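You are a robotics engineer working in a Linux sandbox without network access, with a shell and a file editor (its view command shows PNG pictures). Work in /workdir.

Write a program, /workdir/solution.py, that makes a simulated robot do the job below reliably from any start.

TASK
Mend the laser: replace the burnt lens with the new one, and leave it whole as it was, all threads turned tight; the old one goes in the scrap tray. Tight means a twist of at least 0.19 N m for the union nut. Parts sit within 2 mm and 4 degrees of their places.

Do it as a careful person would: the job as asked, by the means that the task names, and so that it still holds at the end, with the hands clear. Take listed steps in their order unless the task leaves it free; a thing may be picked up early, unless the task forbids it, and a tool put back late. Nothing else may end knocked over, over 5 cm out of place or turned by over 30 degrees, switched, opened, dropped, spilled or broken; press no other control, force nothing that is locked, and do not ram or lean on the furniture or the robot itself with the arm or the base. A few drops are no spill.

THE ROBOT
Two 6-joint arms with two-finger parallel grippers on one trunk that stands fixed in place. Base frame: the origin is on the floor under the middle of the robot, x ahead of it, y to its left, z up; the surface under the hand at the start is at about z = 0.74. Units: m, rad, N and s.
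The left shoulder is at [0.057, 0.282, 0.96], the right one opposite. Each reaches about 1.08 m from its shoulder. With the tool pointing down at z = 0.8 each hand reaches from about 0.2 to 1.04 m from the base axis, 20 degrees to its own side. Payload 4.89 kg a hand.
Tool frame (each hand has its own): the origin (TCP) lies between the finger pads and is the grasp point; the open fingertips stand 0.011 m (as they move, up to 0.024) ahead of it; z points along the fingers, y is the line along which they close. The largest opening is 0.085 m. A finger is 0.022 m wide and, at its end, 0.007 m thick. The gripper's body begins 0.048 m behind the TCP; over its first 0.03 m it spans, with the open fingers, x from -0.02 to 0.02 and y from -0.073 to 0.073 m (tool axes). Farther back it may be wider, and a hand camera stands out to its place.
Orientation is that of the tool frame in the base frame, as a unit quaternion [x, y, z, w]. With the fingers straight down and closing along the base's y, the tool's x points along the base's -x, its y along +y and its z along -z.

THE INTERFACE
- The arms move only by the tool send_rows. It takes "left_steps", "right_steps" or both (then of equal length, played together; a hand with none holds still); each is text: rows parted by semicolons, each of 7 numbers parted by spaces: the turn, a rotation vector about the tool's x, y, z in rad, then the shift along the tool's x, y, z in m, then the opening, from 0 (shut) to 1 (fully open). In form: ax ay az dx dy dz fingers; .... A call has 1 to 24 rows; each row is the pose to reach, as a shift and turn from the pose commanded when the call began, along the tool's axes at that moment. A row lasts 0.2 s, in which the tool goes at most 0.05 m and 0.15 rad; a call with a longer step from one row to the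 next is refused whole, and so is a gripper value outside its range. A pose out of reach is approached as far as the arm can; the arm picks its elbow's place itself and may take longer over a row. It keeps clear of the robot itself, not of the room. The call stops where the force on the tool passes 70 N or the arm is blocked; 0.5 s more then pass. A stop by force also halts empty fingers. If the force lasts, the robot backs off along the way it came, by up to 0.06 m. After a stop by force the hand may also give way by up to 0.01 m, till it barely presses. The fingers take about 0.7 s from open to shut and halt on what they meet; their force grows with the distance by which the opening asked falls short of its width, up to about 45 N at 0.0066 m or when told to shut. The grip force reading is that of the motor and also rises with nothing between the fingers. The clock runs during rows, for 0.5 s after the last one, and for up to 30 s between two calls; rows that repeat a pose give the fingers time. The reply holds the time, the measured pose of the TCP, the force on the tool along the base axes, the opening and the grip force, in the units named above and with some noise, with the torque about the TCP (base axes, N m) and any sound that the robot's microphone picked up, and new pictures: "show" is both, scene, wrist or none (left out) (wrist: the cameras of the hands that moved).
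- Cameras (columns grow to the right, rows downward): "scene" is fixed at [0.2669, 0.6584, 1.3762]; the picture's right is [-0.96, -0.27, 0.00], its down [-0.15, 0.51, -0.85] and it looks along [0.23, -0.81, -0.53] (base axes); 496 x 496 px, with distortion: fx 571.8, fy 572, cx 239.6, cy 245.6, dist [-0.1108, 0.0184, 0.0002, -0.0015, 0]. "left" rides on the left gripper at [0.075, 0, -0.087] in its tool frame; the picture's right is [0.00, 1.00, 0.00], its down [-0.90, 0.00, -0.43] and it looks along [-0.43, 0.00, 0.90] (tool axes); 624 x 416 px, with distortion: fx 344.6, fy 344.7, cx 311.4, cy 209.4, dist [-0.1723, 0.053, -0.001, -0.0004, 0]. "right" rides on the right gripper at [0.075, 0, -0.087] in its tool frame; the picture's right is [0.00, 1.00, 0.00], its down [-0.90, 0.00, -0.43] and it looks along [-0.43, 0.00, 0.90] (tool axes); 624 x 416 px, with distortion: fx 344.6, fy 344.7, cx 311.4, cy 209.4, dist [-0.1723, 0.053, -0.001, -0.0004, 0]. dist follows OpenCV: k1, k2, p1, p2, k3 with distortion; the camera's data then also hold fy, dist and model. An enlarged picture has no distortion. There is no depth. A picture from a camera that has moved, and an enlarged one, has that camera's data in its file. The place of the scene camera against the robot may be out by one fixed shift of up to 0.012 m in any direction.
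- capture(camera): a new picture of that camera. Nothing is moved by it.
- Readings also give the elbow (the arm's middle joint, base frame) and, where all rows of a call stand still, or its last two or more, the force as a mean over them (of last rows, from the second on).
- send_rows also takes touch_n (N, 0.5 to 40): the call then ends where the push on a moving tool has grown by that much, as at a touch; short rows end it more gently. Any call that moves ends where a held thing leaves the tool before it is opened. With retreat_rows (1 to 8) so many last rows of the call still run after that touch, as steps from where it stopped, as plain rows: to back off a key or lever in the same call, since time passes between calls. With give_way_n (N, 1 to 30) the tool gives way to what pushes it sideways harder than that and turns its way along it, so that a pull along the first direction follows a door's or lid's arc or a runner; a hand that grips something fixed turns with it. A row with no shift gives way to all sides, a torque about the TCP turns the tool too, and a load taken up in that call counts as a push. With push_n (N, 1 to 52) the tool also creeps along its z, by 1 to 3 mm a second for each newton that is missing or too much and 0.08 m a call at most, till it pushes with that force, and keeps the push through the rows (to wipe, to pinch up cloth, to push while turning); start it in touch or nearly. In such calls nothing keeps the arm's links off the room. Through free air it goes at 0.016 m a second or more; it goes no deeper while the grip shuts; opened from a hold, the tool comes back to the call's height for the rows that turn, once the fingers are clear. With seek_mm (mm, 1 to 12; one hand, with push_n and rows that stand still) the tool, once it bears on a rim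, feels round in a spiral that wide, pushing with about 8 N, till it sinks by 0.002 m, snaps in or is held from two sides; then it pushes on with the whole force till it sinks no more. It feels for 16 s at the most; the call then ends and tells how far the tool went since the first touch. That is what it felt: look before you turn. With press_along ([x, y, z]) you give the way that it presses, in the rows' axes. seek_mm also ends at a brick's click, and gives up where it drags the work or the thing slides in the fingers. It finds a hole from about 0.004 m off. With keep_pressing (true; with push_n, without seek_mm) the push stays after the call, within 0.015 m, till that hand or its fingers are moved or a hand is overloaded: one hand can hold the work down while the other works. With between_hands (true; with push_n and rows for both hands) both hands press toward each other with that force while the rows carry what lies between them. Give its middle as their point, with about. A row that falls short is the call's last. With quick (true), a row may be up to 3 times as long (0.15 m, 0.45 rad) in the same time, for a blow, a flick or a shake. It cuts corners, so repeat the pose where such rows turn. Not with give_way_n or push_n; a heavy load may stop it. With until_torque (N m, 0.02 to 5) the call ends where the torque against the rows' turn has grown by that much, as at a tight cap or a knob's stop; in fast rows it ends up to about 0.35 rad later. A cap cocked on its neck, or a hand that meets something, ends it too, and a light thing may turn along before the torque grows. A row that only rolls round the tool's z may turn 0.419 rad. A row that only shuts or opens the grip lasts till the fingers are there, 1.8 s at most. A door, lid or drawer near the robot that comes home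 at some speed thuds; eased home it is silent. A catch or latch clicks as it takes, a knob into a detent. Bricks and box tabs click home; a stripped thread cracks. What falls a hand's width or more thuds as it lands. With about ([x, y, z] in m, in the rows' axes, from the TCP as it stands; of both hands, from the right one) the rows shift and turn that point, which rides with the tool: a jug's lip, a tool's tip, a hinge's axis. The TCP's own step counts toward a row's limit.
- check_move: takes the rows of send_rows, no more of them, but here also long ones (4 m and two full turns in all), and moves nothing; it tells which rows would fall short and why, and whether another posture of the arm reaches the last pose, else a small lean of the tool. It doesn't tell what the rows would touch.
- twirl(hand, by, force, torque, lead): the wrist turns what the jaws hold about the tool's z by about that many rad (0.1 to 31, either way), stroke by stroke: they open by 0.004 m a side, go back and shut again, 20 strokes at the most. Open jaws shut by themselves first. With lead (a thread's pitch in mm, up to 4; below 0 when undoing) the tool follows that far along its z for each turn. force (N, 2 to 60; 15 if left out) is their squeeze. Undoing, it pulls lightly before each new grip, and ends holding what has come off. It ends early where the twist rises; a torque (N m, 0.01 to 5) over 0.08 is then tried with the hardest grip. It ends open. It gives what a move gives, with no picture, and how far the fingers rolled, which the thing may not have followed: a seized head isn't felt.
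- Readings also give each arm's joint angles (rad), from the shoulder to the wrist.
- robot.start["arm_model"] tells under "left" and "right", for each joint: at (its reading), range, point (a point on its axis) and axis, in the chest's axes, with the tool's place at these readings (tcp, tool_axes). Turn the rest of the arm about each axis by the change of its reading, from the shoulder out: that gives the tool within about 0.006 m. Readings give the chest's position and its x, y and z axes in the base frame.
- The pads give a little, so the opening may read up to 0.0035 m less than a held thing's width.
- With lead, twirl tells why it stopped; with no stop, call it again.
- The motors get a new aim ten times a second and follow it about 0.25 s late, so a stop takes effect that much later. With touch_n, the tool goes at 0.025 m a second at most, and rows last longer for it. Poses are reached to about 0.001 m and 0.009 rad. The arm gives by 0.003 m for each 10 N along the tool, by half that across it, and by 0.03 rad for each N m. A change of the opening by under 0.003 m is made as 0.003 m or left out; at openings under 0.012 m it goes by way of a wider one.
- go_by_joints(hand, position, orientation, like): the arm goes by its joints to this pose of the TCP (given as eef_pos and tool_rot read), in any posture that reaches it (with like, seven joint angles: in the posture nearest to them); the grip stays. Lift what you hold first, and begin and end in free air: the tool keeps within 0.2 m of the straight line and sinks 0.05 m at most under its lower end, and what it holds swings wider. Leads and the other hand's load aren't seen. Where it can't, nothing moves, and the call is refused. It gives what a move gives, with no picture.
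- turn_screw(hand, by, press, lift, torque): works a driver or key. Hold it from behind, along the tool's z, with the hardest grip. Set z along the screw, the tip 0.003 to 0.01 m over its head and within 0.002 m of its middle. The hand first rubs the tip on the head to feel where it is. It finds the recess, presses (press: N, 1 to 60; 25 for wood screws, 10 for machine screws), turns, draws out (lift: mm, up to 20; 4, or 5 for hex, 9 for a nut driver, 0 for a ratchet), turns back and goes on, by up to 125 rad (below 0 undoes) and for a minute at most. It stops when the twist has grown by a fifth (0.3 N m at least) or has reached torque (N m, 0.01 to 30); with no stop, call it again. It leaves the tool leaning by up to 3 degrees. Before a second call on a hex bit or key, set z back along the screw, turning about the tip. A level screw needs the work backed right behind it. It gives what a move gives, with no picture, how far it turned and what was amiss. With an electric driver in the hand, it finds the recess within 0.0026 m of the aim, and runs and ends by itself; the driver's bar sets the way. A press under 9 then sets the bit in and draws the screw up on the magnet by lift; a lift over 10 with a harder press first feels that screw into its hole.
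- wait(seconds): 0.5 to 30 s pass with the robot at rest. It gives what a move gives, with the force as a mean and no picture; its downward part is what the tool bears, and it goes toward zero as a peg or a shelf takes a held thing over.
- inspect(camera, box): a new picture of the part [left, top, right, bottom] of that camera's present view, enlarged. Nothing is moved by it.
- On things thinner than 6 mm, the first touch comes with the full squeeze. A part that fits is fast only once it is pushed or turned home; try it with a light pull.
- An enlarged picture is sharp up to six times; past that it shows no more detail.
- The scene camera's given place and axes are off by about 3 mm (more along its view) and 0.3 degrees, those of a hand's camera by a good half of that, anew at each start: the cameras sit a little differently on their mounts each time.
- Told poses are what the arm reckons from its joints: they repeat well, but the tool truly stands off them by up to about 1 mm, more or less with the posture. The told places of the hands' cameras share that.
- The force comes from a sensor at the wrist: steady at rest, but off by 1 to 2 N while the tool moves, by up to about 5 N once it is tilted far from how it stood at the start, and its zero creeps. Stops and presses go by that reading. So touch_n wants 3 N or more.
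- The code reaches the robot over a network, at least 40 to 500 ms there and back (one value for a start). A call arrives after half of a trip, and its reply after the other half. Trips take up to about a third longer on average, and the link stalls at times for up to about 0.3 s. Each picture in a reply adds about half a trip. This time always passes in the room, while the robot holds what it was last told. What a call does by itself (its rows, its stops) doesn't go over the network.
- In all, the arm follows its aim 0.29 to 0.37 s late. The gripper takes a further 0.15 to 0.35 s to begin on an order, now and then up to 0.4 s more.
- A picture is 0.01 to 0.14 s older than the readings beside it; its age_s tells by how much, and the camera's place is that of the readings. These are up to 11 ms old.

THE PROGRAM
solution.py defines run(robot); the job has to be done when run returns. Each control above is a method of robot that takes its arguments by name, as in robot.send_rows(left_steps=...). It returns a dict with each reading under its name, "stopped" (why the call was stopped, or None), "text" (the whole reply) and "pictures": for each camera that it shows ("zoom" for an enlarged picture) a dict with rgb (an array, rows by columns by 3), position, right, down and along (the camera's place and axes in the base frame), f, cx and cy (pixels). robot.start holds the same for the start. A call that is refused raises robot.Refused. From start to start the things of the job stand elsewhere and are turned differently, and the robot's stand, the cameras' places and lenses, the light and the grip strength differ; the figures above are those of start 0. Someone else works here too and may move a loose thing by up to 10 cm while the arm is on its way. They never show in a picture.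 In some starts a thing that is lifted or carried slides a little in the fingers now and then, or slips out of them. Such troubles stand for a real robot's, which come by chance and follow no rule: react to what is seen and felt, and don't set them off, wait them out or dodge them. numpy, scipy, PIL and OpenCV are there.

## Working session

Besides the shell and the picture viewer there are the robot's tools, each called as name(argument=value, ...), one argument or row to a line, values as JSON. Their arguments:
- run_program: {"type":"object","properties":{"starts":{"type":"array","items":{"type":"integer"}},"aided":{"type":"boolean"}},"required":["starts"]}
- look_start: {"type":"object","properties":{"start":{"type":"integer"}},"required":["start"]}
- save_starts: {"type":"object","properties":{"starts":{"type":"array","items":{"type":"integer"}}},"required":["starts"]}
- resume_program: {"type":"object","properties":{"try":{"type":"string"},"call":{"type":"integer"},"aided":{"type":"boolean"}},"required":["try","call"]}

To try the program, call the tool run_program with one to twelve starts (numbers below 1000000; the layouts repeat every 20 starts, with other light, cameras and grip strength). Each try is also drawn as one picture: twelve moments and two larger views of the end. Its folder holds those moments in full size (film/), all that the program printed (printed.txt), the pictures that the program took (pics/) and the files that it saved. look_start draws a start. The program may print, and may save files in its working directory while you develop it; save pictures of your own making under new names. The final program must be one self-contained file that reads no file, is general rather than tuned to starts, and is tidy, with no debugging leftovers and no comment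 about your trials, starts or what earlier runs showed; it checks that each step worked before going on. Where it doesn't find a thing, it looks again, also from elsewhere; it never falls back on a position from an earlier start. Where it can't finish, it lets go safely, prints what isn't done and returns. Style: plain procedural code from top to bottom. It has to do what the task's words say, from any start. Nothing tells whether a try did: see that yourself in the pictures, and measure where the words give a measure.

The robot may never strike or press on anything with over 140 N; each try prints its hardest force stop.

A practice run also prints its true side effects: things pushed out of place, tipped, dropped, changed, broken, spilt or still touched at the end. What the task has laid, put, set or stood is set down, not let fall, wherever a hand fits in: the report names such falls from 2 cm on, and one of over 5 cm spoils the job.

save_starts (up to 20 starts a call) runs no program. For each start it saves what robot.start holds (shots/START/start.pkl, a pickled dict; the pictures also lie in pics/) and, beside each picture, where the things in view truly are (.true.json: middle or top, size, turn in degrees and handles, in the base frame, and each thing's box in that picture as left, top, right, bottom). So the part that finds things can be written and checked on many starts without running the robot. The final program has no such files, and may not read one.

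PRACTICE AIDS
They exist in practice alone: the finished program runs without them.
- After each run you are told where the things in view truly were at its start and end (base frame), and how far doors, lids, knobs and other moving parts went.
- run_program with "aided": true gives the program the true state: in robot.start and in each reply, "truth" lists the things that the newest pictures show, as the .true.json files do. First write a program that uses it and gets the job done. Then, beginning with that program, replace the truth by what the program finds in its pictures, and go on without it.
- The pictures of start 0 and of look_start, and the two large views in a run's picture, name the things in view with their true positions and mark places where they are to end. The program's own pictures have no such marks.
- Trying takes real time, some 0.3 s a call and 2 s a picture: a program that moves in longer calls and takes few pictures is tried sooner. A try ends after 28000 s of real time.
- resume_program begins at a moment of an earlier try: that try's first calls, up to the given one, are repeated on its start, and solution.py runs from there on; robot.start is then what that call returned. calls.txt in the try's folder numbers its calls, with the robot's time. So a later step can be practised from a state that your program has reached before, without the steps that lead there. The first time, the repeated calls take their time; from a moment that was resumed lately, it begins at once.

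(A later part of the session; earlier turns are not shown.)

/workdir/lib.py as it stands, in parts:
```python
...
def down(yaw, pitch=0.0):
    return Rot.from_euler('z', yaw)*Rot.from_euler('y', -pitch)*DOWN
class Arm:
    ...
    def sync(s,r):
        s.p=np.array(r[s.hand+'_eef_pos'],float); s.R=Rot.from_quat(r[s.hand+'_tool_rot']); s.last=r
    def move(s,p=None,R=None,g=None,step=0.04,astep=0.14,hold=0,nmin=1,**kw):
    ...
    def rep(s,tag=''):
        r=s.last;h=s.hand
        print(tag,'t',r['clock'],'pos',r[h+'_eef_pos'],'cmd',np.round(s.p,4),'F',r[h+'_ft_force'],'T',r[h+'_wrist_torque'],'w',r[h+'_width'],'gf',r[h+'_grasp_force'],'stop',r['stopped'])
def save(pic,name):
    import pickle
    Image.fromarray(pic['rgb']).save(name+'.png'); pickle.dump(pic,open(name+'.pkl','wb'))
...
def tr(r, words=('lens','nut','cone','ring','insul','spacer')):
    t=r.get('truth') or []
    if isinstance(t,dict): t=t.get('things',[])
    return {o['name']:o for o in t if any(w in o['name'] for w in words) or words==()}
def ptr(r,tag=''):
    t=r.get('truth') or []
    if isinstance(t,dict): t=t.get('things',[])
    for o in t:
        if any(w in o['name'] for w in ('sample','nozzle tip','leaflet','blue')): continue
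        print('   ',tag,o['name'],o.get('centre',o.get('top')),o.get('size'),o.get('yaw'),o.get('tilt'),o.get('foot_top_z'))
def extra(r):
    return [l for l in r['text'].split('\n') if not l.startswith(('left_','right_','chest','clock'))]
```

View /workdir/runs/003_start9/film.png

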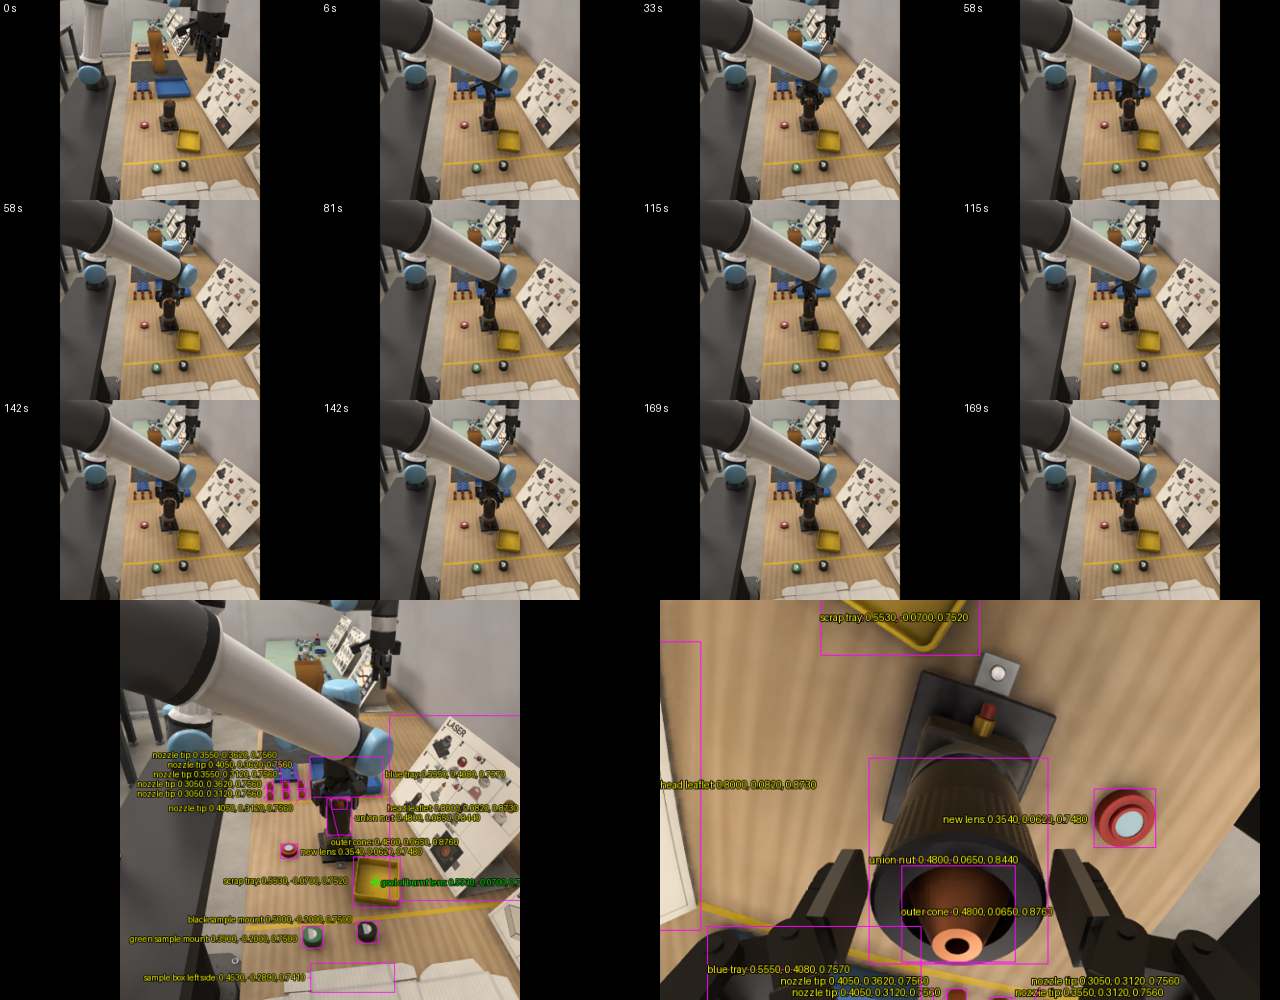

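```bash
cd /workdir; cat > solution.py <<'EOF'
import sys; sys.path.insert(0,'/workdir')
from lib import *
def run(robot):
    print(robot.start.keys())
    r=robot.wait(seconds=0.5); robot.start.update(r)
    A=Arm(robot,'right')
    for k in range(8):
        r=robot.twirl(hand='right',by=-3.14,force=30,lead=-1.3); A.sync(r); A.rep('twirl'); print(extra(r), r['right_joint angles'])
        r=robot.capture(camera='scene'); print(tr(r)['union nut'])
        if A.last['right_width']<0.062: break
    A.g=0
    r=A.move(A.p+[0,0,0.01],step=0.002,touch_n=8); A.rep('lift')
    if not r['stopped']:
        r=A.move(A.p+[0,0,0.11],step=0.01,touch_n=8,show='both'); A.rep('lift'); ptr(r)
        r=robot.inspect(camera='scene',box=[230,240,330,340]); save(r['pictures']['zoom'],'head'); ptr(r)
EOF
```

```text
(no output)
```

resume_program(
  try="runs/003_start9",
  call=15,
  aided=true,
)

```text
start 9: the program ran to its end; ended at 435 s after 18 calls; force stops 0; side effects: hd nut is still touched; picture: runs/004_start9/film.png
truly, at the start (base frame, m): new lens middle [0.354, 0.062, 0.748], turned -9.0 degrees; outer cone middle [0.48, 0.065, 0.876], turned -90.0 degrees; union nut middle [0.48, 0.065, 0.839], turned -90.0 degrees; scrap tray top [0.553, -0.07, 0.744], turned 73.0 degrees; blue tray middle [0.555, 0.408, 0.757], turned -90.0 degrees; head leaflet middle [0.8, 0.082, 0.873], turned -85.0 degrees; nozzle tip middle [0.405, 0.362, 0.756], turned 90.0 degrees; nozzle tip middle [0.405, 0.312, 0.756], turned 90.0 degrees; scrap tray middle [0.553, -0.07, 0.752], turned -107.0 degrees; black sample mount middle [0.5, -0.2, 0.75], turned -90.0 degrees; nozzle tip middle [0.355, 0.362, 0.756], turned 90.0 degrees; nozzle tip middle [0.355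, 0.312, 0.756], turned 90.0 degrees; green sample mount middle [0.39, -0.2, 0.75], turned -90.0 degrees; sample box left back ear middle [0.549, -0.289, 0.741], turned to 0.0 degrees (shut 90.0, open 0.0)
truly, at the end (base frame, m): new lens middle [0.354, 0.062, 0.748], turned -9.0 degrees; outer cone middle [0.48, 0.065, 0.876], turned -90.0 degrees; union nut middle [0.48, 0.065, 0.844], turned -9.0 degrees; scrap tray top [0.553, -0.07, 0.744], turned 73.0 degrees; scrap tray middle [0.553, -0.07, 0.752], turned -107.0 degrees; nozzle tip middle [0.405, 0.312, 0.756], turned 90.0 degrees; black sample mount middle [0.5, -0.2, 0.75], turned -90.0 degrees; nozzle tip middle [0.355, 0.312, 0.756], turned 90.0 degrees; green sample mount middle [0.39, -0.2, 0.75], turned -90.0 degrees; head leaflet middle [0.8, 0.082, 0.873], turned -85.0 degrees; nozzle tip middle [0.305, 0.312, 0.756], turned 90.0 degrees; nozzle tip middle [0.405, 0.362, 0.756], turned 90.0 degrees; blue tray middle [0.555, 0.408, 0.757], turned -90.0 degrees; nozzle tip middle [0.355, 0.362, 0.756], turned 90.0 degrees; nozzle tip middle [0.305, 0.362, 0.756], turned 90.0 degrees; sample box left side middle [0.453, -0.289, 0.741], turned to 0.0 degrees (shut 90.0, open 0.0)
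truly, parts that move: sample box left back ear turns from 90 (shut) to 0 (open) degrees: 0 at the start, 0 to 0 on the way, 0 at the end; sample box left side turns from 90 (shut) to 0 (open) degrees: 0 at the start, 0 to 0 on the way, 0 at the end
8, 0.879]}
twirl t 261.9 pos [0.4801, 0.0659, 0.8743] cmd [0.4801 0.0659 0.8743] F [-0.5, -0.4, -0.9] T [0.06, -0.06, 0.0] w 0.0724 gf 0.0 stop None
['fingers rolled: -3.124', 'strokes: 3'] [0.644, 0.496, 0.0, 1.663, 2.157, 1.562, -1.234]
{'name': 'union nut', 'centre': [0.48, 0.065, 0.844], 'size': [0.058, 0.058, 0.071], 'yaw': -9.0, 'tilt': 0, 'foot_top_z': [0.809, 0.879]}
twirl t 291.7 pos [0.4827, 0.0645, 0.8754] cmd [0.4827 0.0645 0.8754] F [-0.3, -0.5, -0.4] T [0.06, -0.06, 0.0] w 0.0724 gf 0.0 stop None
['fingers rolled: -3.142', 'strokes: 3'] [0.639, 0.497, 0.0, 1.655, 2.142, 1.559, -2.248]
{'name': 'union nut', 'centre': [0.48, 0.065, 0.844], 'size': [0.058, 0.058, 0.071], 'yaw': -8.0, 'tilt': 0, 'foot_top_z': [0.809, 0.879]}
twirl t 339.6 pos [0.4806, 0.0639, 0.8777] cmd [0.4806 0.0639 0.8777] F [-0.5, -1.0, -0.1] T [0.11, -0.08, 0.01] w 0.0724 gf 0.0 stop None
['fingers rolled: -3.142', 'strokes: 5'] [0.642, 0.489, 0.0, 1.662, 2.147, 1.562, -1.15]
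{'name': 'union nut', 'centre': [0.48, 0.065, 0.844], 'size': [0.058, 0.058, 0.071], 'yaw': -8.0, 'tilt': 0, 'foot_top_z': [0.809, 0.879]}
twirl t 368.1 pos [0.4786, 0.0656, 0.8789] cmd [0.4786 0.0656 0.8789] F [0.0, -0.6, -0.4] T [0.07, 0.0, -0.01] w 0.0724 gf 0.0 stop None
['fingers rolled: -3.142', 'strokes: 3'] [0.644, 0.489, 0.0, 1.66, 2.142, 1.56, -2.166]
{'name': 'union nut', 'centre': [0.48, 0.065, 0.844], 'size': [0.058, 0.058, 0.071], 'yaw': -8.0, 'tilt': 0, 'foot_top_z': [0.809, 0.879]}
twirl t 396.7 pos [0.4783, 0.0658, 0.8787] cmd [0.4783 0.0658 0.8787] F [-1.1, -1.1, 0.0] T [0.16, -0.14, 0.0] w 0.0717 gf 0.0 stop None
['fingers rolled: -3.142', 'strokes: 3'] [0.644, 0.492, 0.0, 1.651, 2.126, 1.559, -2.143]
{'name': 'union nut', 'centre': [0.48, 0.065, 0.844], 'size': [0.058, 0.058, 0.071], 'yaw': -8.0, 'tilt': 0, 'foot_top_z': [0.809, 0.879]}
twirl t 432.6 pos [0.4796, 0.0652, 0.8801] cmd [0.4796 0.0652 0.8801] F [-0.4, -0.2, -1.2] T [0.02, -0.06, 0.0] w 0.0717 gf 0.1 stop None
['fingers rolled: -3.142', 'strokes: 3'] [0.642, 0.49, 0.0, 1.648, 2.124, 1.557, -2.129]
{'name': 'union nut', 'centre': [0.48, 0.065, 0.844], 'size': [0.058, 0.058, 0.071], 'yaw': -8.0, 'tilt': 0, 'foot_top_z': [0.809, 0.879]}
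lift t 434.7 pos [0.4799, 0.0651, 0.882] cmd [0.4799 0.0651 0.882 ] F [-0.5, -1.3, 0.0] T [0.05, 0.11, 0.02] w 0.057 gf 26.5 stop stopped in row 5 (right hand): the force on the tool changed by as much as was asked; the commanded pose now lies on the row's line, as far along as the tool got
```

```bash
cd /workdir; cat runs/004_start9/printed.txt | cut -c1-250 | head -12; ls runs/004_start9/pics
```

```text
dict_keys(['stopped', 'text', 'clock', 'left_eef_pos', 'left_tool_rot', 'left_ft_force', 'left_mean force', 'left_wrist_torque', 'left_width', 'left_grasp_force', 'left_joint angles', 'left_elbow', 'right_eef_pos', 'right_tool_rot', 'right_ft_force',
twirl t 189.9 pos [0.4803, 0.0648, 0.8728] cmd [0.4803 0.0648 0.8728] F [-0.3, -0.6, -0.3] T [0.09, -0.07, 0.02] w 0.0717 gf 0.0 stop None
['fingers rolled: -3.142', 'strokes: 2'] [0.649, 0.49, 0.0, 1.682, 2.19, 1.58, -2.285]
{'name': 'union nut', 'centre': [0.48, 0.065, 0.844], 'size': [0.058, 0.058, 0.071], 'yaw': 30.0, 'tilt': 0, 'foot_top_z': [0.808, 0.879]}
twirl t 222.7 pos [0.4802, 0.065, 0.8737] cmd [0.4802 0.065  0.8737] F [-0.2, -0.6, 0.0] T [0.08, -0.03, 0.01] w 0.0724 gf 0.1 stop None
['fingers rolled: -3.142', 'strokes: 3'] [0.648, 0.489, 0.0, 1.681, 2.189, 1.574, -2.285]
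{'name': 'union nut', 'centre': [0.48, 0.065, 0.844], 'size': [0.058, 0.058, 0.071], 'yaw': -150.0, 'tilt': 0, 'foot_top_z': [0.808, 0.879]}
twirl t 261.9 pos [0.4801, 0.0659, 0.8743] cmd [0.4801 0.0659 0.8743] F [-0.5, -0.4, -0.9] T [0.06, -0.06, 0.0] w 0.0724 gf 0.0 stop None
['fingers rolled: -3.124', 'strokes: 3'] [0.644, 0.496, 0.0, 1.663, 2.157, 1.562, -1.234]
{'name': 'union nut', 'centre': [0.48, 0.065, 0.844], 'size': [0.058, 0.058, 0.071], 'yaw': -9.0, 'tilt': 0, 'foot_top_z': [0.809, 0.879]}
twirl t 291.7 pos [0.4827, 0.0645, 0.8754] cmd [0.4827 0.0645 0.8754] F [-0.3, -0.5, -0.4] T [0.06, -0.06, 0.0] w 0.0724 gf 0.0 stop None
['fingers rolled: -3.142', 'strokes: 3'] [0.639, 0.497, 0.0, 1.655, 2.142, 1.559, -2.248]
027_scene.json
027_scene.png
030_scene.json
030_scene.png
033_scene.json
033_scene.png
036_scene.json
036_scene.png
039_scene.json
039_scene.png
042_scene.json
042_scene.png
045_scene.json
045_scene.png
048_scene.json
048_scene.png
```

View /workdir/runs/004_start9/film.png

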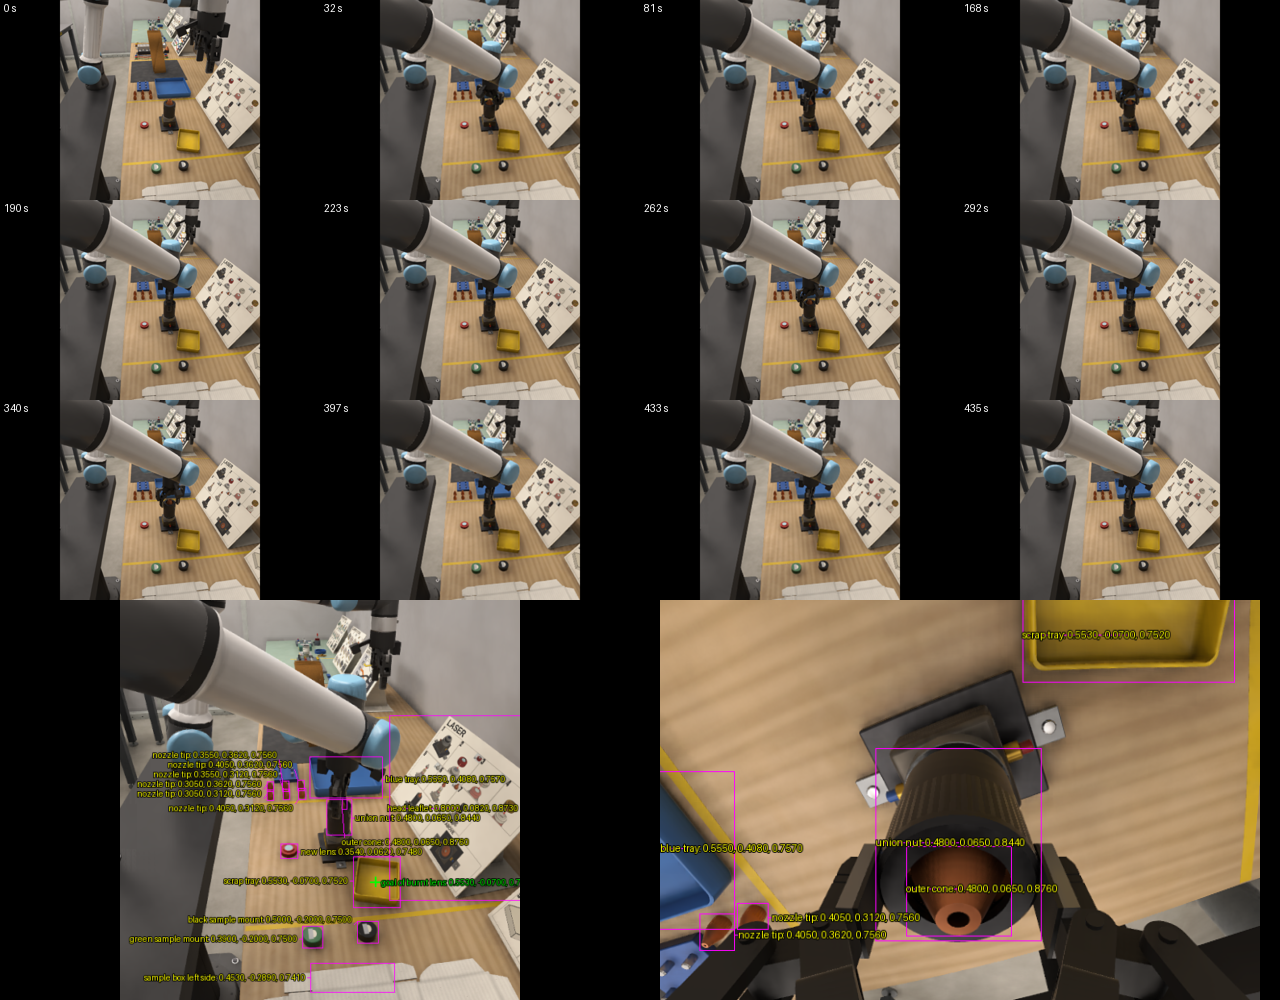

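```bash
cd /workdir; cat > solution.py <<'EOF'
import sys; sys.path.insert(0,'/workdir')
from lib import *
def run(robot):
    T=tr(robot.start); c=np.array(T['union nut']['centre'])
    L=Arm(robot,'left'); L.move(L.p+[0,0.1,0])
    A=Arm(robot,'right')
    r=A.move([c[0],c[1],0.95],down(0))
    r=A.move([c[0],c[1],0.862],step=0.02); A.rep()
    q7=r['right_joint angles'][6]
    y0=q7-2.6   # yaw
    def yawto(y1,dz=0,**kw):
        nonlocal yaw
        n=int(np.ceil(abs(y1-yaw)/0.4)); rows=[]
        for k in range(1,n+1): rows.append('0 0 %.5f 0 0 %.5f %.3f'%(-(y1-yaw)*k/n,-dz*k/n,A.g))
        r=robot.send_rows(right_steps=';'.join(rows),**kw); A.last=r
        yaw=y1; A.R=down(yaw); A.p=A.p+[0,0,dz]
        return r
    yaw=0
    r=yawto(-1.5); A.rep(); print(r['right_joint angles'],extra(r))
    for k in range(9):
        r=A.move(g=0,hold=2); A.rep('grip')
        for j in range(2):
            r=yawto(yaw+np.pi/2,0.0015/4); A.rep('  turn')
        z0=A.p[2]
        r=A.move(A.p+[0,0,0.004],step=0.001,hold=3); A.rep('  pull')
        r=robot.capture(camera='scene'); print(tr(r)['union nut'])
        if A.last['right_ft_force'][2]>-4: break
        A.move([c[0],c[1],z0])
        A.move(g=0.85,hold=1)
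        yawto(yaw-np.pi)
    for k in range(5):
        r=A.move(A.p+[0,0,0.004],step=0.002,hold=3); A.rep('  lift')
    r=A.move(A.p+[0,0,0.09],step=0.01,touch_n=8,show='both'); A.rep('lift'); ptr(r)
    r=robot.inspect(camera='scene',box=[230,240,330,340]); save(r['pictures']['zoom'],'head'); ptr(r)
EOF
```

```text
(no output)
```

run_program(
  starts=[9],
  aided=true,
)

```text
start 9: the program ran to its end; ended at 114 s after 64 calls; force stops 0; side effects: hd nut is still touched; picture: runs/005_start9/film.png
truly, at the start (base frame, m): new lens middle [0.354, 0.062, 0.748], turned -9.0 degrees; outer cone middle [0.48, 0.065, 0.876], turned -90.0 degrees; union nut middle [0.48, 0.065, 0.839], turned -90.0 degrees; scrap tray top [0.553, -0.07, 0.744], turned 73.0 degrees; blue tray middle [0.555, 0.408, 0.757], turned -90.0 degrees; head leaflet middle [0.8, 0.082, 0.873], turned -85.0 degrees; nozzle tip middle [0.405, 0.362, 0.756], turned 90.0 degrees; nozzle tip middle [0.405, 0.312, 0.756], turned 90.0 degrees; scrap tray middle [0.553, -0.07, 0.752], turned -107.0 degrees; black sample mount middle [0.5, -0.2, 0.75], turned -90.0 degrees; nozzle tip middle [0.355, 0.362, 0.756], turned 90.0 degrees; nozzle tip middle [0.355, 0.312, 0.756], turned 90.0 degrees; green sample mount middle [0.39, -0.2, 0.75], turned -90.0 degrees; sample box left back ear middle [0.549, -0.289, 0.741], turned to 0.0 degrees (shut 90.0, open 0.0)
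truly, at the end (base frame, m): new lens middle [0.354, 0.062, 0.748], turned -9.0 degrees; seal ring middle [0.48, 0.065, 0.834], turned -90.0 degrees; powder ring middle [0.48, 0.065, 0.845], turned -90.0 degrees; inner cone middle [0.48, 0.065, 0.867], turned -90.0 degrees; outer cone middle [0.48, 0.065, 0.876], turned -90.0 degrees; union nut middle [0.48, 0.065, 0.959], turned 82.0 degrees; burnt lens middle [0.48, 0.065, 0.823], turned -90.0 degrees; scrap tray top [0.553, -0.07, 0.744], turned 73.0 degrees; scrap tray middle [0.553, -0.07, 0.752], turned -107.0 degrees; blue tray middle [0.555, 0.408, 0.757], turned -90.0 degrees; nozzle tip middle [0.405, 0.312, 0.756], turned 90.0 degrees; head leaflet middle [0.8, 0.082, 0.873], turned -85.0 degrees; black sample mount middle [0.5, -0.2, 0.75], turned -90.0 degrees; nozzle tip middle [0.355, 0.312, 0.756], turned 90.0 degrees; green sample mount middle [0.39, -0.2, 0.75], turned -90.0 degrees; nozzle tip middle [0.305, 0.312, 0.756], turned 90.0 degrees
truly, parts that move: sample box left back ear turns from 90 (shut) to 0 (open) degrees: 0 at the start, 0 to 0 on the way, 0 at the end; sample box left side turns from 90 (shut) to 0 (open) degrees: 0 at the start, 0 to 0 on the way, 0 at the end
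   0.065  0.8713] F [0.3, 0.2, -1.8] T [-0.03, 0.05, -0.01] w 0.0567 gf 26.5 stop None
{'name': 'union nut', 'centre': [0.48, 0.065, 0.848], 'size': [0.058, 0.058, 0.071], 'yaw': 82.0, 'tilt': 0, 'foot_top_z': [0.812, 0.883]}
  lift t 100.5 pos [0.4803, 0.0647, 0.8752] cmd [0.48   0.065  0.8753] F [-0.3, -0.7, -1.7] T [0.1, -0.06, 0.0] w 0.0567 gf 26.2 stop None
  lift t 102.5 pos [0.4805, 0.0645, 0.8791] cmd [0.48   0.065  0.8793] F [0.0, -0.9, -2.1] T [0.13, -0.01, -0.01] w 0.0567 gf 26.9 stop None
  lift t 104.6 pos [0.4805, 0.0653, 0.8832] cmd [0.48   0.065  0.8833] F [-0.5, -0.9, -1.5] T [0.13, -0.07, -0.02] w 0.0567 gf 27.2 stop None
  lift t 106.7 pos [0.4805, 0.065, 0.8871] cmd [0.48   0.065  0.8873] F [-0.2, -0.4, -2.2] T [0.06, -0.03, 0.0] w 0.0567 gf 26.2 stop None
  lift t 108.8 pos [0.4804, 0.065, 0.8913] cmd [0.48   0.065  0.8913] F [0.1, -0.1, -2.1] T [0.04, 0.01, -0.01] w 0.0567 gf 27.1 stop None
lift t 113.2 pos [0.4802, 0.0646, 0.9817] cmd [0.48   0.065  0.9813] F [-0.1, -1.0, -2.0] T [0.16, -0.03, -0.01] w 0.0567 gf 26.5 stop None
     new lens [0.354, 0.062, 0.748] [0.044, 0.044, 0.016] -9.0 0 [0.74, 0.756]
     seal ring [0.48, 0.065, 0.834] [0.044, 0.044, 0.014] -90.0 0 [0.827, 0.841]
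     powder ring [0.48, 0.065, 0.845] [0.044, 0.044, 0.016] -90.0 0 [0.837, 0.853]
     inner cone [0.48, 0.065, 0.867] [0.044, 0.044, 0.036] -90.0 0 [0.849, 0.885]
     outer cone [0.48, 0.065, 0.876] [0.044, 0.044, 0.034] -90.0 0 [0.859, 0.893]
     union nut [0.48, 0.065, 0.959] [0.058, 0.058, 0.071] 82.0 0 [0.923, 0.994]
     burnt lens [0.48, 0.065, 0.823] [0.044, 0.044, 0.016] -90.0 0 [0.815, 0.831]
     scrap tray [0.553, -0.07, 0.744] [0.112, 0.092] 73.0 None None
     scrap tray [0.553, -0.07, 0.752] [0.12, 0.1, 0.025] -107.0 0 [0.74, 0.765]
     new lens [0.354, 0.062, 0.748] [0.044, 0.044, 0.016] -9.0 0 [0.74, 0.756]
     seal ring [0.48, 0.065, 0.834] [0.044, 0.044, 0.014] -90.0 0 [0.827, 0.841]
     powder ring [0.48, 0.065, 0.845] [0.044, 0.044, 0.016] -90.0 0 [0.837, 0.853]
     inner cone [0.48, 0.065, 0.867] [0.044, 0.044, 0.036] -90.0 0 [0.849, 0.885]
     outer cone [0.48, 0.065, 0.876] [0.044, 0.044, 0.034] -90.0 0 [0.859, 0.893]
     union nut [0.48, 0.065, 0.959] [0.058, 0.058, 0.071] 82.0 0 [0.923, 0.994]
     burnt lens [0.48, 0.065, 0.823] [0.044, 0.044, 0.016] -90.0 0 [0.815, 0.831]
     scrap tray [0.553, -0.07, 0.744] [0.112, 0.092] 73.0 None None
     scrap tray [0.553, -0.07, 0.752] [0.12, 0.1, 0.025] -107.0 0 [0.74, 0.765]
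```

```bash
cd /workdir; cat $(ls -d runs/* | tail -1)/printed.txt | cut -c1-220
```

```text
 t 5.7 pos [0.4796, 0.0651, 0.8617] cmd [0.48  0.065 0.862] F [-0.2, -0.1, -0.1] T [0.0, -0.04, 0.0] w 0.0851 gf 0.1 stop None
 t 7.4 pos [0.4798, 0.0651, 0.862] cmd [0.48  0.065 0.862] F [-0.4, -0.3, -0.5] T [0.04, -0.07, 0.0] w 0.0851 gf 0.1 stop None
[0.648, 0.511, 0.0, 1.676, 2.187, 1.571, 2.149] ["right joints allow a turn about the tool's z of: [0.873, -5.061]"]
grip t 9.4 pos [0.4801, 0.0651, 0.8621] cmd [0.48  0.065 0.862] F [-1.8, -0.8, 1.1] T [0.0, -0.34, 0.1] w 0.0577 gf 26.3 stop None
  turn t 11.1 pos [0.4802, 0.065, 0.8624] cmd [0.48   0.065  0.8624] F [-0.9, -2.5, 2.3] T [0.24, 0.09, -0.04] w 0.0567 gf 24.4 stop None
  turn t 12.8 pos [0.4803, 0.065, 0.8627] cmd [0.48   0.065  0.8628] F [-0.4, -0.4, 0.0] T [0.08, -0.37, -0.04] w 0.0567 gf 25.0 stop None
  pull t 15.3 pos [0.4803, 0.0649, 0.8628] cmd [0.48   0.065  0.8668] F [-1.3, -0.2, -11.5] T [0.04, -0.21, -0.02] w 0.0567 gf 24.6 stop None
{'name': 'union nut', 'centre': [0.48, 0.065, 0.84], 'size': [0.058, 0.058, 0.071], 'yaw': 83.0, 'tilt': 0, 'foot_top_z': [0.805, 0.875]}
grip t 23.5 pos [0.4805, 0.065, 0.8631] cmd [0.48   0.065  0.8628] F [1.1, 0.8, -0.1] T [0.11, 0.1, -0.03] w 0.0567 gf 26.8 stop None
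  turn t 25.2 pos [0.4804, 0.065, 0.8634] cmd [0.48   0.065  0.8631] F [1.7, 0.8, -0.7] T [-0.08, -0.01, -0.05] w 0.0567 gf 26.8 stop None
  turn t 26.8 pos [0.4804, 0.0649, 0.8638] cmd [0.48   0.065  0.8635] F [-2.4, -2.1, 1.6] T [0.06, -0.23, -0.05] w 0.0567 gf 26.6 stop None
  pull t 29.3 pos [0.4804, 0.0649, 0.8639] cmd [0.48   0.065  0.8675] F [0.6, 0.5, -11.5] T [0.1, 0.01, -0.01] w 0.0567 gf 26.4 stop None
{'name': 'union nut', 'centre': [0.48, 0.065, 0.841], 'size': [0.058, 0.058, 0.071], 'yaw': -97.0, 'tilt': 0, 'foot_top_z': [0.805, 0.876]}
grip t 37.4 pos [0.4804, 0.0647, 0.8635] cmd [0.48   0.065  0.8635] F [-0.1, -0.4, -0.1] T [0.15, -0.37, -0.05] w 0.0567 gf 26.5 stop None
  turn t 39.0 pos [0.4805, 0.0648, 0.8638] cmd [0.48   0.065  0.8639] F [-0.8, 0.2, 0.3] T [0.34, -0.01, -0.05] w 0.0567 gf 26.8 stop None
  turn t 40.7 pos [0.4805, 0.0651, 0.8642] cmd [0.48   0.065  0.8642] F [-1.1, -1.4, 1.6] T [0.07, 0.25, -0.03] w 0.0567 gf 26.6 stop None
  pull t 43.1 pos [0.4805, 0.0651, 0.8643] cmd [0.48   0.065  0.8682] F [0.7, 0.0, -11.5] T [0.22, -0.12, -0.06] w 0.0567 gf 26.3 stop None
{'name': 'union nut', 'centre': [0.48, 0.065, 0.842], 'size': [0.058, 0.058, 0.071], 'yaw': 83.0, 'tilt': 0, 'foot_top_z': [0.806, 0.877]}
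grip t 51.4 pos [0.4805, 0.0651, 0.8645] cmd [0.48   0.065  0.8642] F [-1.9, -1.2, 2.2] T [-0.03, 0.14, 0.04] w 0.0567 gf 26.5 stop None
  turn t 53.0 pos [0.4804, 0.065, 0.8649] cmd [0.48   0.065  0.8646] F [-1.7, -2.1, 2.5] T [0.15, -0.01, -0.06] w 0.0567 gf 26.7 stop None
  turn t 54.7 pos [0.4805, 0.0649, 0.8652] cmd [0.48  0.065 0.865] F [1.6, 0.4, -0.1] T [0.04, 0.39, -0.06] w 0.0567 gf 26.9 stop None
  pull t 57.1 pos [0.4805, 0.0649, 0.8653] cmd [0.48  0.065 0.869] F [1.9, 0.8, -11.9] T [0.1, 0.16, -0.01] w 0.0567 gf 26.5 stop None
{'name': 'union nut', 'centre': [0.48, 0.065, 0.842], 'size': [0.058, 0.058, 0.071], 'yaw': -97.0, 'tilt': 0, 'foot_top_z': [0.807, 0.878]}
grip t 65.3 pos [0.4805, 0.0648, 0.8652] cmd [0.48  0.065 0.865] F [-2.4, -1.0, 1.7] T [-0.11, 0.01, 0.03] w 0.0567 gf 26.8 stop None
  turn t 67.0 pos [0.4805, 0.065, 0.8654] cmd [0.48   0.065  0.8654] F [0.5, 0.6, -0.3] T [-0.32, -0.06, -0.05] w 0.0567 gf 26.5 stop None
  turn t 68.7 pos [0.4804, 0.065, 0.8657] cmd [0.48   0.065  0.8658] F [0.9, -0.9, -0.2] T [0.26, -0.24, -0.05] w 0.0567 gf 26.8 stop None
  pull t 71.1 pos [0.4804, 0.065, 0.8658] cmd [0.48   0.065  0.8698] F [0.1, -0.5, -10.4] T [0.12, 0.05, 0.03] w 0.0567 gf 27.0 stop None
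{'name': 'union nut', 'centre': [0.48, 0.065, 0.843], 'size': [0.058, 0.058, 0.071], 'yaw': 82.0, 'tilt': 0, 'foot_top_z': [0.808, 0.878]}
grip t 78.9 pos [0.4804, 0.0649, 0.8659] cmd [0.48   0.065  0.8658] F [-1.0, -0.9, 0.0] T [0.15, -0.32, -0.06] w 0.0567 gf 26.4 stop None
  turn t 80.6 pos [0.4802, 0.065, 0.8663] cmd [0.48   0.065  0.8661] F [-1.1, -1.2, 1.8] T [0.25, 0.06, -0.05] w 0.0567 gf 27.0 stop None
  turn t 82.2 pos [0.4801, 0.065, 0.8667] cmd [0.48   0.065  0.8665] F [0.1, -0.3, 1.1] T [-0.04, 0.33, -0.05] w 0.0567 gf 26.5 stop None
  pull t 84.7 pos [0.4802, 0.065, 0.8668] cmd [0.48   0.065  0.8705] F [1.1, 1.3, -10.5] T [0.09, -0.06, -0.04] w 0.0567 gf 26.9 stop None
{'name': 'union nut', 'centre': [0.48, 0.065, 0.844], 'size': [0.058, 0.058, 0.071], 'yaw': -97.0, 'tilt': 0, 'foot_top_z': [0.808, 0.879]}
grip t 92.2 pos [0.4804, 0.0651, 0.867] cmd [0.48   0.065  0.8665] F [-1.4, -1.2, 0.7] T [0.09, -0.35, -0.04] w 0.0567 gf 26.8 stop None
  turn t 93.9 pos [0.4804, 0.0651, 0.867] cmd [0.48   0.065  0.8669] F [0.1, -0.8, 0.3] T [0.09, 0.0, -0.02] w 0.0567 gf 26.6 stop None
  turn t 95.6 pos [0.4805, 0.065, 0.867] cmd [0.48   0.065  0.8673] F [0.7, -0.8, 0.4] T [0.08, 0.05, -0.01] w 0.0567 gf 27.3 stop None
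  pull t 98.0 pos [0.4805, 0.0649, 0.8709] cmd [0.48   0.065  0.8713] F [0.3, 0.2, -1.8] T [-0.03, 0.05, -0.01] w 0.0567 gf 26.5 stop None
{'name': 'union nut', 'centre': [0.48, 0.065, 0.848], 'size': [0.058, 0.058, 0.071], 'yaw': 82.0, 'tilt': 0, 'foot_top_z': [0.812, 0.883]}
  lift t 100.5 pos [0.4803, 0.0647, 0.8752] cmd [0.48   0.065  0.8753] F [-0.3, -0.7, -1.7] T [0.1, -0.06, 0.0] w 0.0567 gf 26.2 stop None
  lift t 102.5 pos [0.4805, 0.0645, 0.8791] cmd [0.48   0.065  0.8793] F [0.0, -0.9, -2.1] T [0.13, -0.01, -0.01] w 0.0567 gf 26.9 stop None
  lift t 104.6 pos [0.4805, 0.0653, 0.8832] cmd [0.48   0.065  0.8833] F [-0.5, -0.9, -1.5] T [0.13, -0.07, -0.02] w 0.0567 gf 27.2 stop None
  lift t 106.7 pos [0.4805, 0.065, 0.8871] cmd [0.48   0.065  0.8873] F [-0.2, -0.4, -2.2] T [0.06, -0.03, 0.0] w 0.0567 gf 26.2 stop None
  lift t 108.8 pos [0.4804, 0.065, 0.8913] cmd [0.48   0.065  0.8913] F [0.1, -0.1, -2.1] T [0.04, 0.01, -0.01] w 0.0567 gf 27.1 stop None
lift t 113.2 pos [0.4802, 0.0646, 0.9817] cmd [0.48   0.065  0.9813] F [-0.1, -1.0, -2.0] T [0.16, -0.03, -0.01] w 0.0567 gf 26.5 stop None
     new lens [0.354, 0.062, 0.748] [0.044, 0.044, 0.016] -9.0 0 [0.74, 0.756]
     seal ring [0.48, 0.065, 0.834] [0.044, 0.044, 0.014] -90.0 0 [0.827, 0.841]
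     powder ring [0.48, 0.065, 0.845] [0.044, 0.044, 0.016] -90.0 0 [0.837, 0.853]
     inner cone [0.48, 0.065, 0.867] [0.044, 0.044, 0.036] -90.0 0 [0.849, 0.885]
     outer cone [0.48, 0.065, 0.876] [0.044, 0.044, 0.034] -90.0 0 [0.859, 0.893]
     union nut [0.48, 0.065, 0.959] [0.058, 0.058, 0.071] 82.0 0 [0.923, 0.994]
     burnt lens [0.48, 0.065, 0.823] [0.044, 0.044, 0.016] -90.0 0 [0.815, 0.831]
     scrap tray [0.553, -0.07, 0.744] [0.112, 0.092] 73.0 None None
     scrap tray [0.553, -0.07, 0.752] [0.12, 0.1, 0.025] -107.0 0 [0.74, 0.765]
     new lens [0.354, 0.062, 0.748] [0.044, 0.044, 0.016] -9.0 0 [0.74, 0.756]
     seal ring [0.48, 0.065, 0.834] [0.044, 0.044, 0.014] -90.0 0 [0.827, 0.841]
     powder ring [0.48, 0.065, 0.845] [0.044, 0.044, 0.016] -90.0 0 [0.837, 0.853]
     inner cone [0.48, 0.065, 0.867] [0.044, 0.044, 0.036] -90.0 0 [0.849, 0.885]
     outer cone [0.48, 0.065, 0.876] [0.044, 0.044, 0.034] -90.0 0 [0.859, 0.893]
     union nut [0.48, 0.065, 0.959] [0.058, 0.058, 0.071] 82.0 0 [0.923, 0.994]
     burnt lens [0.48, 0.065, 0.823] [0.044, 0.044, 0.016] -90.0 0 [0.815, 0.831]
     scrap tray [0.553, -0.07, 0.744] [0.112, 0.092] 73.0 None None
     scrap tray [0.553, -0.07, 0.752] [0.12, 0.1, 0.025] -107.0 0 [0.74, 0.765]
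```

View /workdir/runs/005_start9/head.png

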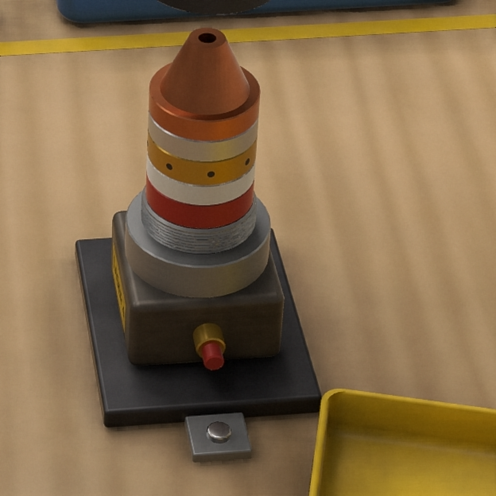

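```bash
cd /workdir
cat > solution.py <<'EOF'
import sys; sys.path.insert(0,'/workdir')
from lib import *
def run(robot):
    r=robot.wait(seconds=0.5); robot.start.update(r)
    A=Arm(robot,'right'); A.g=0
    c=np.array([0.48,0.065])
    A.move([0.44,0.19,0.98],down(0)); 
    A.move([0.44,0.19,0.81]); 
    r=A.move([0.44,0.19,0.785],step=0.004,touch_n=4,show='wrist'); A.rep('nut down'); ptr(r); save(r['pictures']['right'],'nutdown')
    A.move(g=0.85,hold=2); A.move([0.44,0.19,0.95])
    for g in (1,0.70,0.52,0):
        A.move([0.42,-0.06,0.95],g=g); A.move([0.42,-0.06,0.775])
        r=A.move([0.42,-0.06,0.74],step=0.002,touch_n=4); A.rep('tip %.2f'%g)
        r=robot.wait(seconds=0.5); A.last=r; A.rep('   ')
        A.move([0.42,-0.06,0.80])
    A.move([0.42,-0.06,0.95],g=0.8)
    r=A.move([*c,0.95],show='wrist'); save(r['pictures']['right'],'above')
    r=A.move([*c,0.852],step=0.02,show='wrist'); A.rep('at stack'); save(r['pictures']['right'],'at')
    r=A.move(g=0,hold=2,show='wrist'); A.rep('grip');  save(r['pictures']['right'],'grip')
    r=robot.inspect(camera='scene',box=[230,230,330,330]); save(r['pictures']['zoom'],'grip_s'); ptr(r)
    r=A.move([*c,0.872],step=0.005,hold=2,show='wrist'); A.rep('lift');  save(r['pictures']['right'],'lift')
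    r=robot.inspect(camera='scene',box=[230,230,330,330]); save(r['pictures']['zoom'],'lift_s'); ptr(r)
EOF
```

```text
(no output)
```

resume_program(
  try="runs/005_start9",
  call=63,
  aided=true,
)

```text
start 9: the program ran to its end; ended at 172 s after 33 calls; force stops 0; side effects: hd seal is still touched; hd powder is still touched; hd inner is still touched; picture: runs/006_start9/film.png
truly, at the start (base frame, m): new lens middle [0.354, 0.062, 0.748], turned -9.0 degrees; outer cone middle [0.48, 0.065, 0.876], turned -90.0 degrees; union nut middle [0.48, 0.065, 0.839], turned -90.0 degrees; scrap tray top [0.553, -0.07, 0.744], turned 73.0 degrees; blue tray middle [0.555, 0.408, 0.757], turned -90.0 degrees; head leaflet middle [0.8, 0.082, 0.873], turned -85.0 degrees; nozzle tip middle [0.405, 0.362, 0.756], turned 90.0 degrees; nozzle tip middle [0.405, 0.312, 0.756], turned 90.0 degrees; scrap tray middle [0.553, -0.07, 0.752], turned -107.0 degrees; black sample mount middle [0.5, -0.2, 0.75], turned -90.0 degrees; nozzle tip middle [0.355, 0.362, 0.756], turned 90.0 degrees; nozzle tip middle [0.355, 0.312, 0.756], turned 90.0 degrees; green sample mount middle [0.39, -0.2, 0.75], turned -90.0 degrees; sample box left back ear middle [0.549, -0.289, 0.741], turned to 0.0 degrees (shut 90.0, open 0.0)
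truly, at the end (base frame, m): new lens middle [0.354, 0.062, 0.748], turned -9.0 degrees; seal ring middle [0.481, 0.065, 0.853], turned -90.0 degrees; powder ring middle [0.481, 0.065, 0.864], turned -90.0 degrees; inner cone middle [0.481, 0.065, 0.886], turned -90.0 degrees; outer cone middle [0.481, 0.065, 0.895], turned -90.0 degrees; union nut middle [0.439, 0.191, 0.775], turned -11.0 degrees; burnt lens middle [0.48, 0.065, 0.823], turned -90.0 degrees; scrap tray top [0.553, -0.07, 0.744], turned 73.0 degrees; scrap tray middle [0.553, -0.07, 0.752], turned -107.0 degrees; nozzle tip middle [0.405, 0.312, 0.756], turned 90.0 degrees; black sample mount middle [0.5, -0.2, 0.75], turned -90.0 degrees; nozzle tip middle [0.355, 0.312, 0.756], turned 90.0 degrees; green sample mount middle [0.39, -0.2, 0.75], turned -90.0 degrees; head leaflet middle [0.8, 0.082, 0.873], turned -85.0 degrees; nozzle tip middle [0.305, 0.312, 0.756], turned 90.0 degrees; nozzle tip middle [0.405, 0.362, 0.756], turned 90.0 degrees
truly, parts that move: sample box left back ear turns from 90 (shut) to 0 (open) degrees: 0 at the start, 0 to 0 on the way, 0 at the end; sample box left side turns from 90 (shut) to 0 (open) degrees: 0 at the start, 0 to 0 on the way, 0 at the end; sample box left front ear turns from 90 (shut) to 0 (open) degrees: 0 at the start, 0 to 0 on the way, 0 at the end; sample box left lid wing turns from 90 (shut) to 0 (open) degrees: 0 at the start, 0 to 0 on the way, 0 at the end
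s asked; the commanded pose now lies on the row's line, as far along as the tool got
    t 151.8 pos [0.4197, -0.0598, 0.762] cmd [ 0.4197 -0.0598  0.762 ] F [-0.2, -0.8, 0.5] T [0.1, -0.04, 0.02] w 0.0444 gf 0.1 stop None
tip 0.00 t 158.7 pos [0.4206, -0.06, 0.764] cmd [ 0.4206 -0.06    0.764 ] F [-0.6, -0.7, 0.7] T [0.1, -0.08, 0.0] w 0.0 gf 19.7 stop stopped in row 8 (right hand): the force on the tool changed by as much as was asked; the commanded pose now lies on the row's line, as far along as the tool got
    t 159.9 pos [0.4205, -0.06, 0.7641] cmd [ 0.4206 -0.06    0.764 ] F [-0.7, -0.6, 0.4] T [0.08, -0.1, 0.01] w 0.0 gf 20.1 stop None
at stack t 166.5 pos [0.48, 0.0649, 0.8519] cmd [0.48  0.065 0.852] F [-0.3, -0.8, -0.3] T [0.12, -0.05, 0.0] w 0.0683 gf 0.0 stop None
grip t 168.8 pos [0.48, 0.0649, 0.8521] cmd [0.48  0.065 0.852] F [-0.3, -0.9, -0.2] T [0.12, -0.04, -0.01] w 0.0441 gf 27.1 stop None
     new lens [0.354, 0.062, 0.748] [0.044, 0.044, 0.016] -9.0 0 [0.74, 0.756]
     seal ring [0.48, 0.065, 0.834] [0.044, 0.044, 0.014] -90.0 0 [0.827, 0.841]
     powder ring [0.48, 0.065, 0.845] [0.044, 0.044, 0.016] -90.0 0 [0.837, 0.853]
     inner cone [0.48, 0.065, 0.867] [0.044, 0.044, 0.036] -90.0 0 [0.849, 0.885]
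     outer cone [0.48, 0.065, 0.876] [0.044, 0.044, 0.034] -90.0 0 [0.859, 0.893]
     union nut [0.439, 0.191, 0.775] [0.058, 0.058, 0.071] -11.0 0 [0.74, 0.811]
     burnt lens [0.48, 0.065, 0.823] [0.044, 0.044, 0.016] -90.0 0 [0.815, 0.831]
     scrap tray [0.553, -0.07, 0.744] [0.112, 0.092] 73.0 None None
     scrap tray [0.553, -0.07, 0.752] [0.12, 0.1, 0.025] -107.0 0 [0.74, 0.765]
lift t 171.8 pos [0.4806, 0.0646, 0.8718] cmd [0.48  0.065 0.872] F [-0.4, -0.6, -3.8] T [0.08, -0.07, -0.01] w 0.0441 gf 26.8 stop None
     new lens [0.354, 0.062, 0.748] [0.044, 0.044, 0.016] -9.0 0 [0.74, 0.756]
     seal ring [0.481, 0.065, 0.853] [0.044, 0.044, 0.014] -90.0 0 [0.846, 0.86]
     powder ring [0.481, 0.065, 0.864] [0.044, 0.044, 0.016] -90.0 0 [0.856, 0.872]
     inner cone [0.481, 0.065, 0.886] [0.044, 0.044, 0.036] -90.0 0 [0.868, 0.904]
     outer cone [0.481, 0.065, 0.895] [0.044, 0.044, 0.034] -90.0 0 [0.878, 0.912]
     union nut [0.439, 0.191, 0.775] [0.058, 0.058, 0.071] -11.0 0 [0.74, 0.811]
     burnt lens [0.48, 0.065, 0.823] [0.044, 0.044, 0.016] -90.0 0 [0.815, 0.831]
     scrap tray [0.553, -0.07, 0.744] [0.112, 0.092] 73.0 None None
     scrap tray [0.553, -0.07, 0.752] [0.12, 0.1, 0.025] -107.0 0 [0.74, 0.765]
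```

```bash
cd /workdir; D=$(ls -d runs/* | tail -1); cat $D/printed.txt | grep -v scrap | cut -c1-220 | head -24; cat > mont.py <<'EOF'
import sys
from PIL import Image
out=sys.argv[1]; n=int(sys.argv[2]); ims=[Image.open(f).convert('RGB') for f in sys.argv[3:]]
w=max(i.width for i in ims); h=max(i.height for i in ims)
m=Image.new('RGB',(n*w,-(-len(ims)//n)*h))
for k,i in enumerate(ims): m.paste(i,((k%n)*w,(k//n)*h))
m.save(out)
EOF
python3 mont.py v/a.png 3 $D/{above,at,grip,lift,grip_s,lift_s}.png
```

```text
nut down t 121.7 pos [0.4388, 0.1913, 0.7984] cmd [0.4388 0.1913 0.7984] F [0.0, 0.2, 0.8] T [0.01, -0.04, 0.01] w 0.0567 gf 26.4 stop stopped in row 6 (right hand): the force on the tool changed by as much as was asked;
     new lens [0.354, 0.062, 0.748] [0.044, 0.044, 0.016] -9.0 0 [0.74, 0.756]
     seal ring [0.48, 0.065, 0.834] [0.044, 0.044, 0.014] -90.0 0 [0.827, 0.841]
     powder ring [0.48, 0.065, 0.845] [0.044, 0.044, 0.016] -90.0 0 [0.837, 0.853]
     inner cone [0.48, 0.065, 0.867] [0.044, 0.044, 0.036] -90.0 0 [0.849, 0.885]
     outer cone [0.48, 0.065, 0.876] [0.044, 0.044, 0.034] -90.0 0 [0.859, 0.893]
     union nut [0.439, 0.191, 0.775] [0.058, 0.058, 0.071] -11.0 0 [0.74, 0.811]
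     burnt lens [0.48, 0.065, 0.823] [0.044, 0.044, 0.016] -90.0 0 [0.815, 0.831]
tip 1.00 t 133.2 pos [0.4198, -0.0599, 0.751] cmd [ 0.4198 -0.0599  0.751 ] F [-0.3, -0.4, 0.8] T [0.07, -0.06, -0.01] w 0.0851 gf 0.2 stop stopped in row 14 (right hand): the force on the tool changed by as much as was 
    t 134.4 pos [0.4198, -0.0599, 0.751] cmd [ 0.4198 -0.0599  0.751 ] F [-0.4, -0.4, 0.7] T [0.05, -0.05, 0.0] w 0.0851 gf 0.1 stop None
tip 0.70 t 142.0 pos [0.4197, -0.0603, 0.759] cmd [ 0.4197 -0.0603  0.759 ] F [0.2, -0.8, 1.0] T [0.11, 0.01, 0.0] w 0.0592 gf 0.0 stop stopped in row 10 (right hand): the force on the tool changed by as much as was aske
    t 143.2 pos [0.4197, -0.0603, 0.759] cmd [ 0.4197 -0.0603  0.759 ] F [0.2, -0.7, 0.7] T [0.09, 0.03, 0.0] w 0.0592 gf 0.1 stop None
tip 0.52 t 150.5 pos [0.4197, -0.0598, 0.762] cmd [ 0.4197 -0.0598  0.762 ] F [-0.2, -0.8, 1.0] T [0.12, -0.04, 0.03] w 0.0444 gf 0.0 stop stopped in row 9 (right hand): the force on the tool changed by as much as was as
    t 151.8 pos [0.4197, -0.0598, 0.762] cmd [ 0.4197 -0.0598  0.762 ] F [-0.2, -0.8, 0.5] T [0.1, -0.04, 0.02] w 0.0444 gf 0.1 stop None
tip 0.00 t 158.7 pos [0.4206, -0.06, 0.764] cmd [ 0.4206 -0.06    0.764 ] F [-0.6, -0.7, 0.7] T [0.1, -0.08, 0.0] w 0.0 gf 19.7 stop stopped in row 8 (right hand): the force on the tool changed by as much as was asked; t
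    t 159.9 pos [0.4205, -0.06, 0.7641] cmd [ 0.4206 -0.06    0.764 ] F [-0.7, -0.6, 0.4] T [0.08, -0.1, 0.01] w 0.0 gf 20.1 stop None
at stack t 166.5 pos [0.48, 0.0649, 0.8519] cmd [0.48  0.065 0.852] F [-0.3, -0.8, -0.3] T [0.12, -0.05, 0.0] w 0.0683 gf 0.0 stop None
grip t 168.8 pos [0.48, 0.0649, 0.8521] cmd [0.48  0.065 0.852] F [-0.3, -0.9, -0.2] T [0.12, -0.04, -0.01] w 0.0441 gf 27.1 stop None
     new lens [0.354, 0.062, 0.748] [0.044, 0.044, 0.016] -9.0 0 [0.74, 0.756]
     seal ring [0.48, 0.065, 0.834] [0.044, 0.044, 0.014] -90.0 0 [0.827, 0.841]
     powder ring [0.48, 0.065, 0.845] [0.044, 0.044, 0.016] -90.0 0 [0.837, 0.853]
     inner cone [0.48, 0.065, 0.867] [0.044, 0.044, 0.036] -90.0 0 [0.849, 0.885]
     outer cone [0.48, 0.065, 0.876] [0.044, 0.044, 0.034] -90.0 0 [0.859, 0.893]
     union nut [0.439, 0.191, 0.775] [0.058, 0.058, 0.071] -11.0 0 [0.74, 0.811]
```

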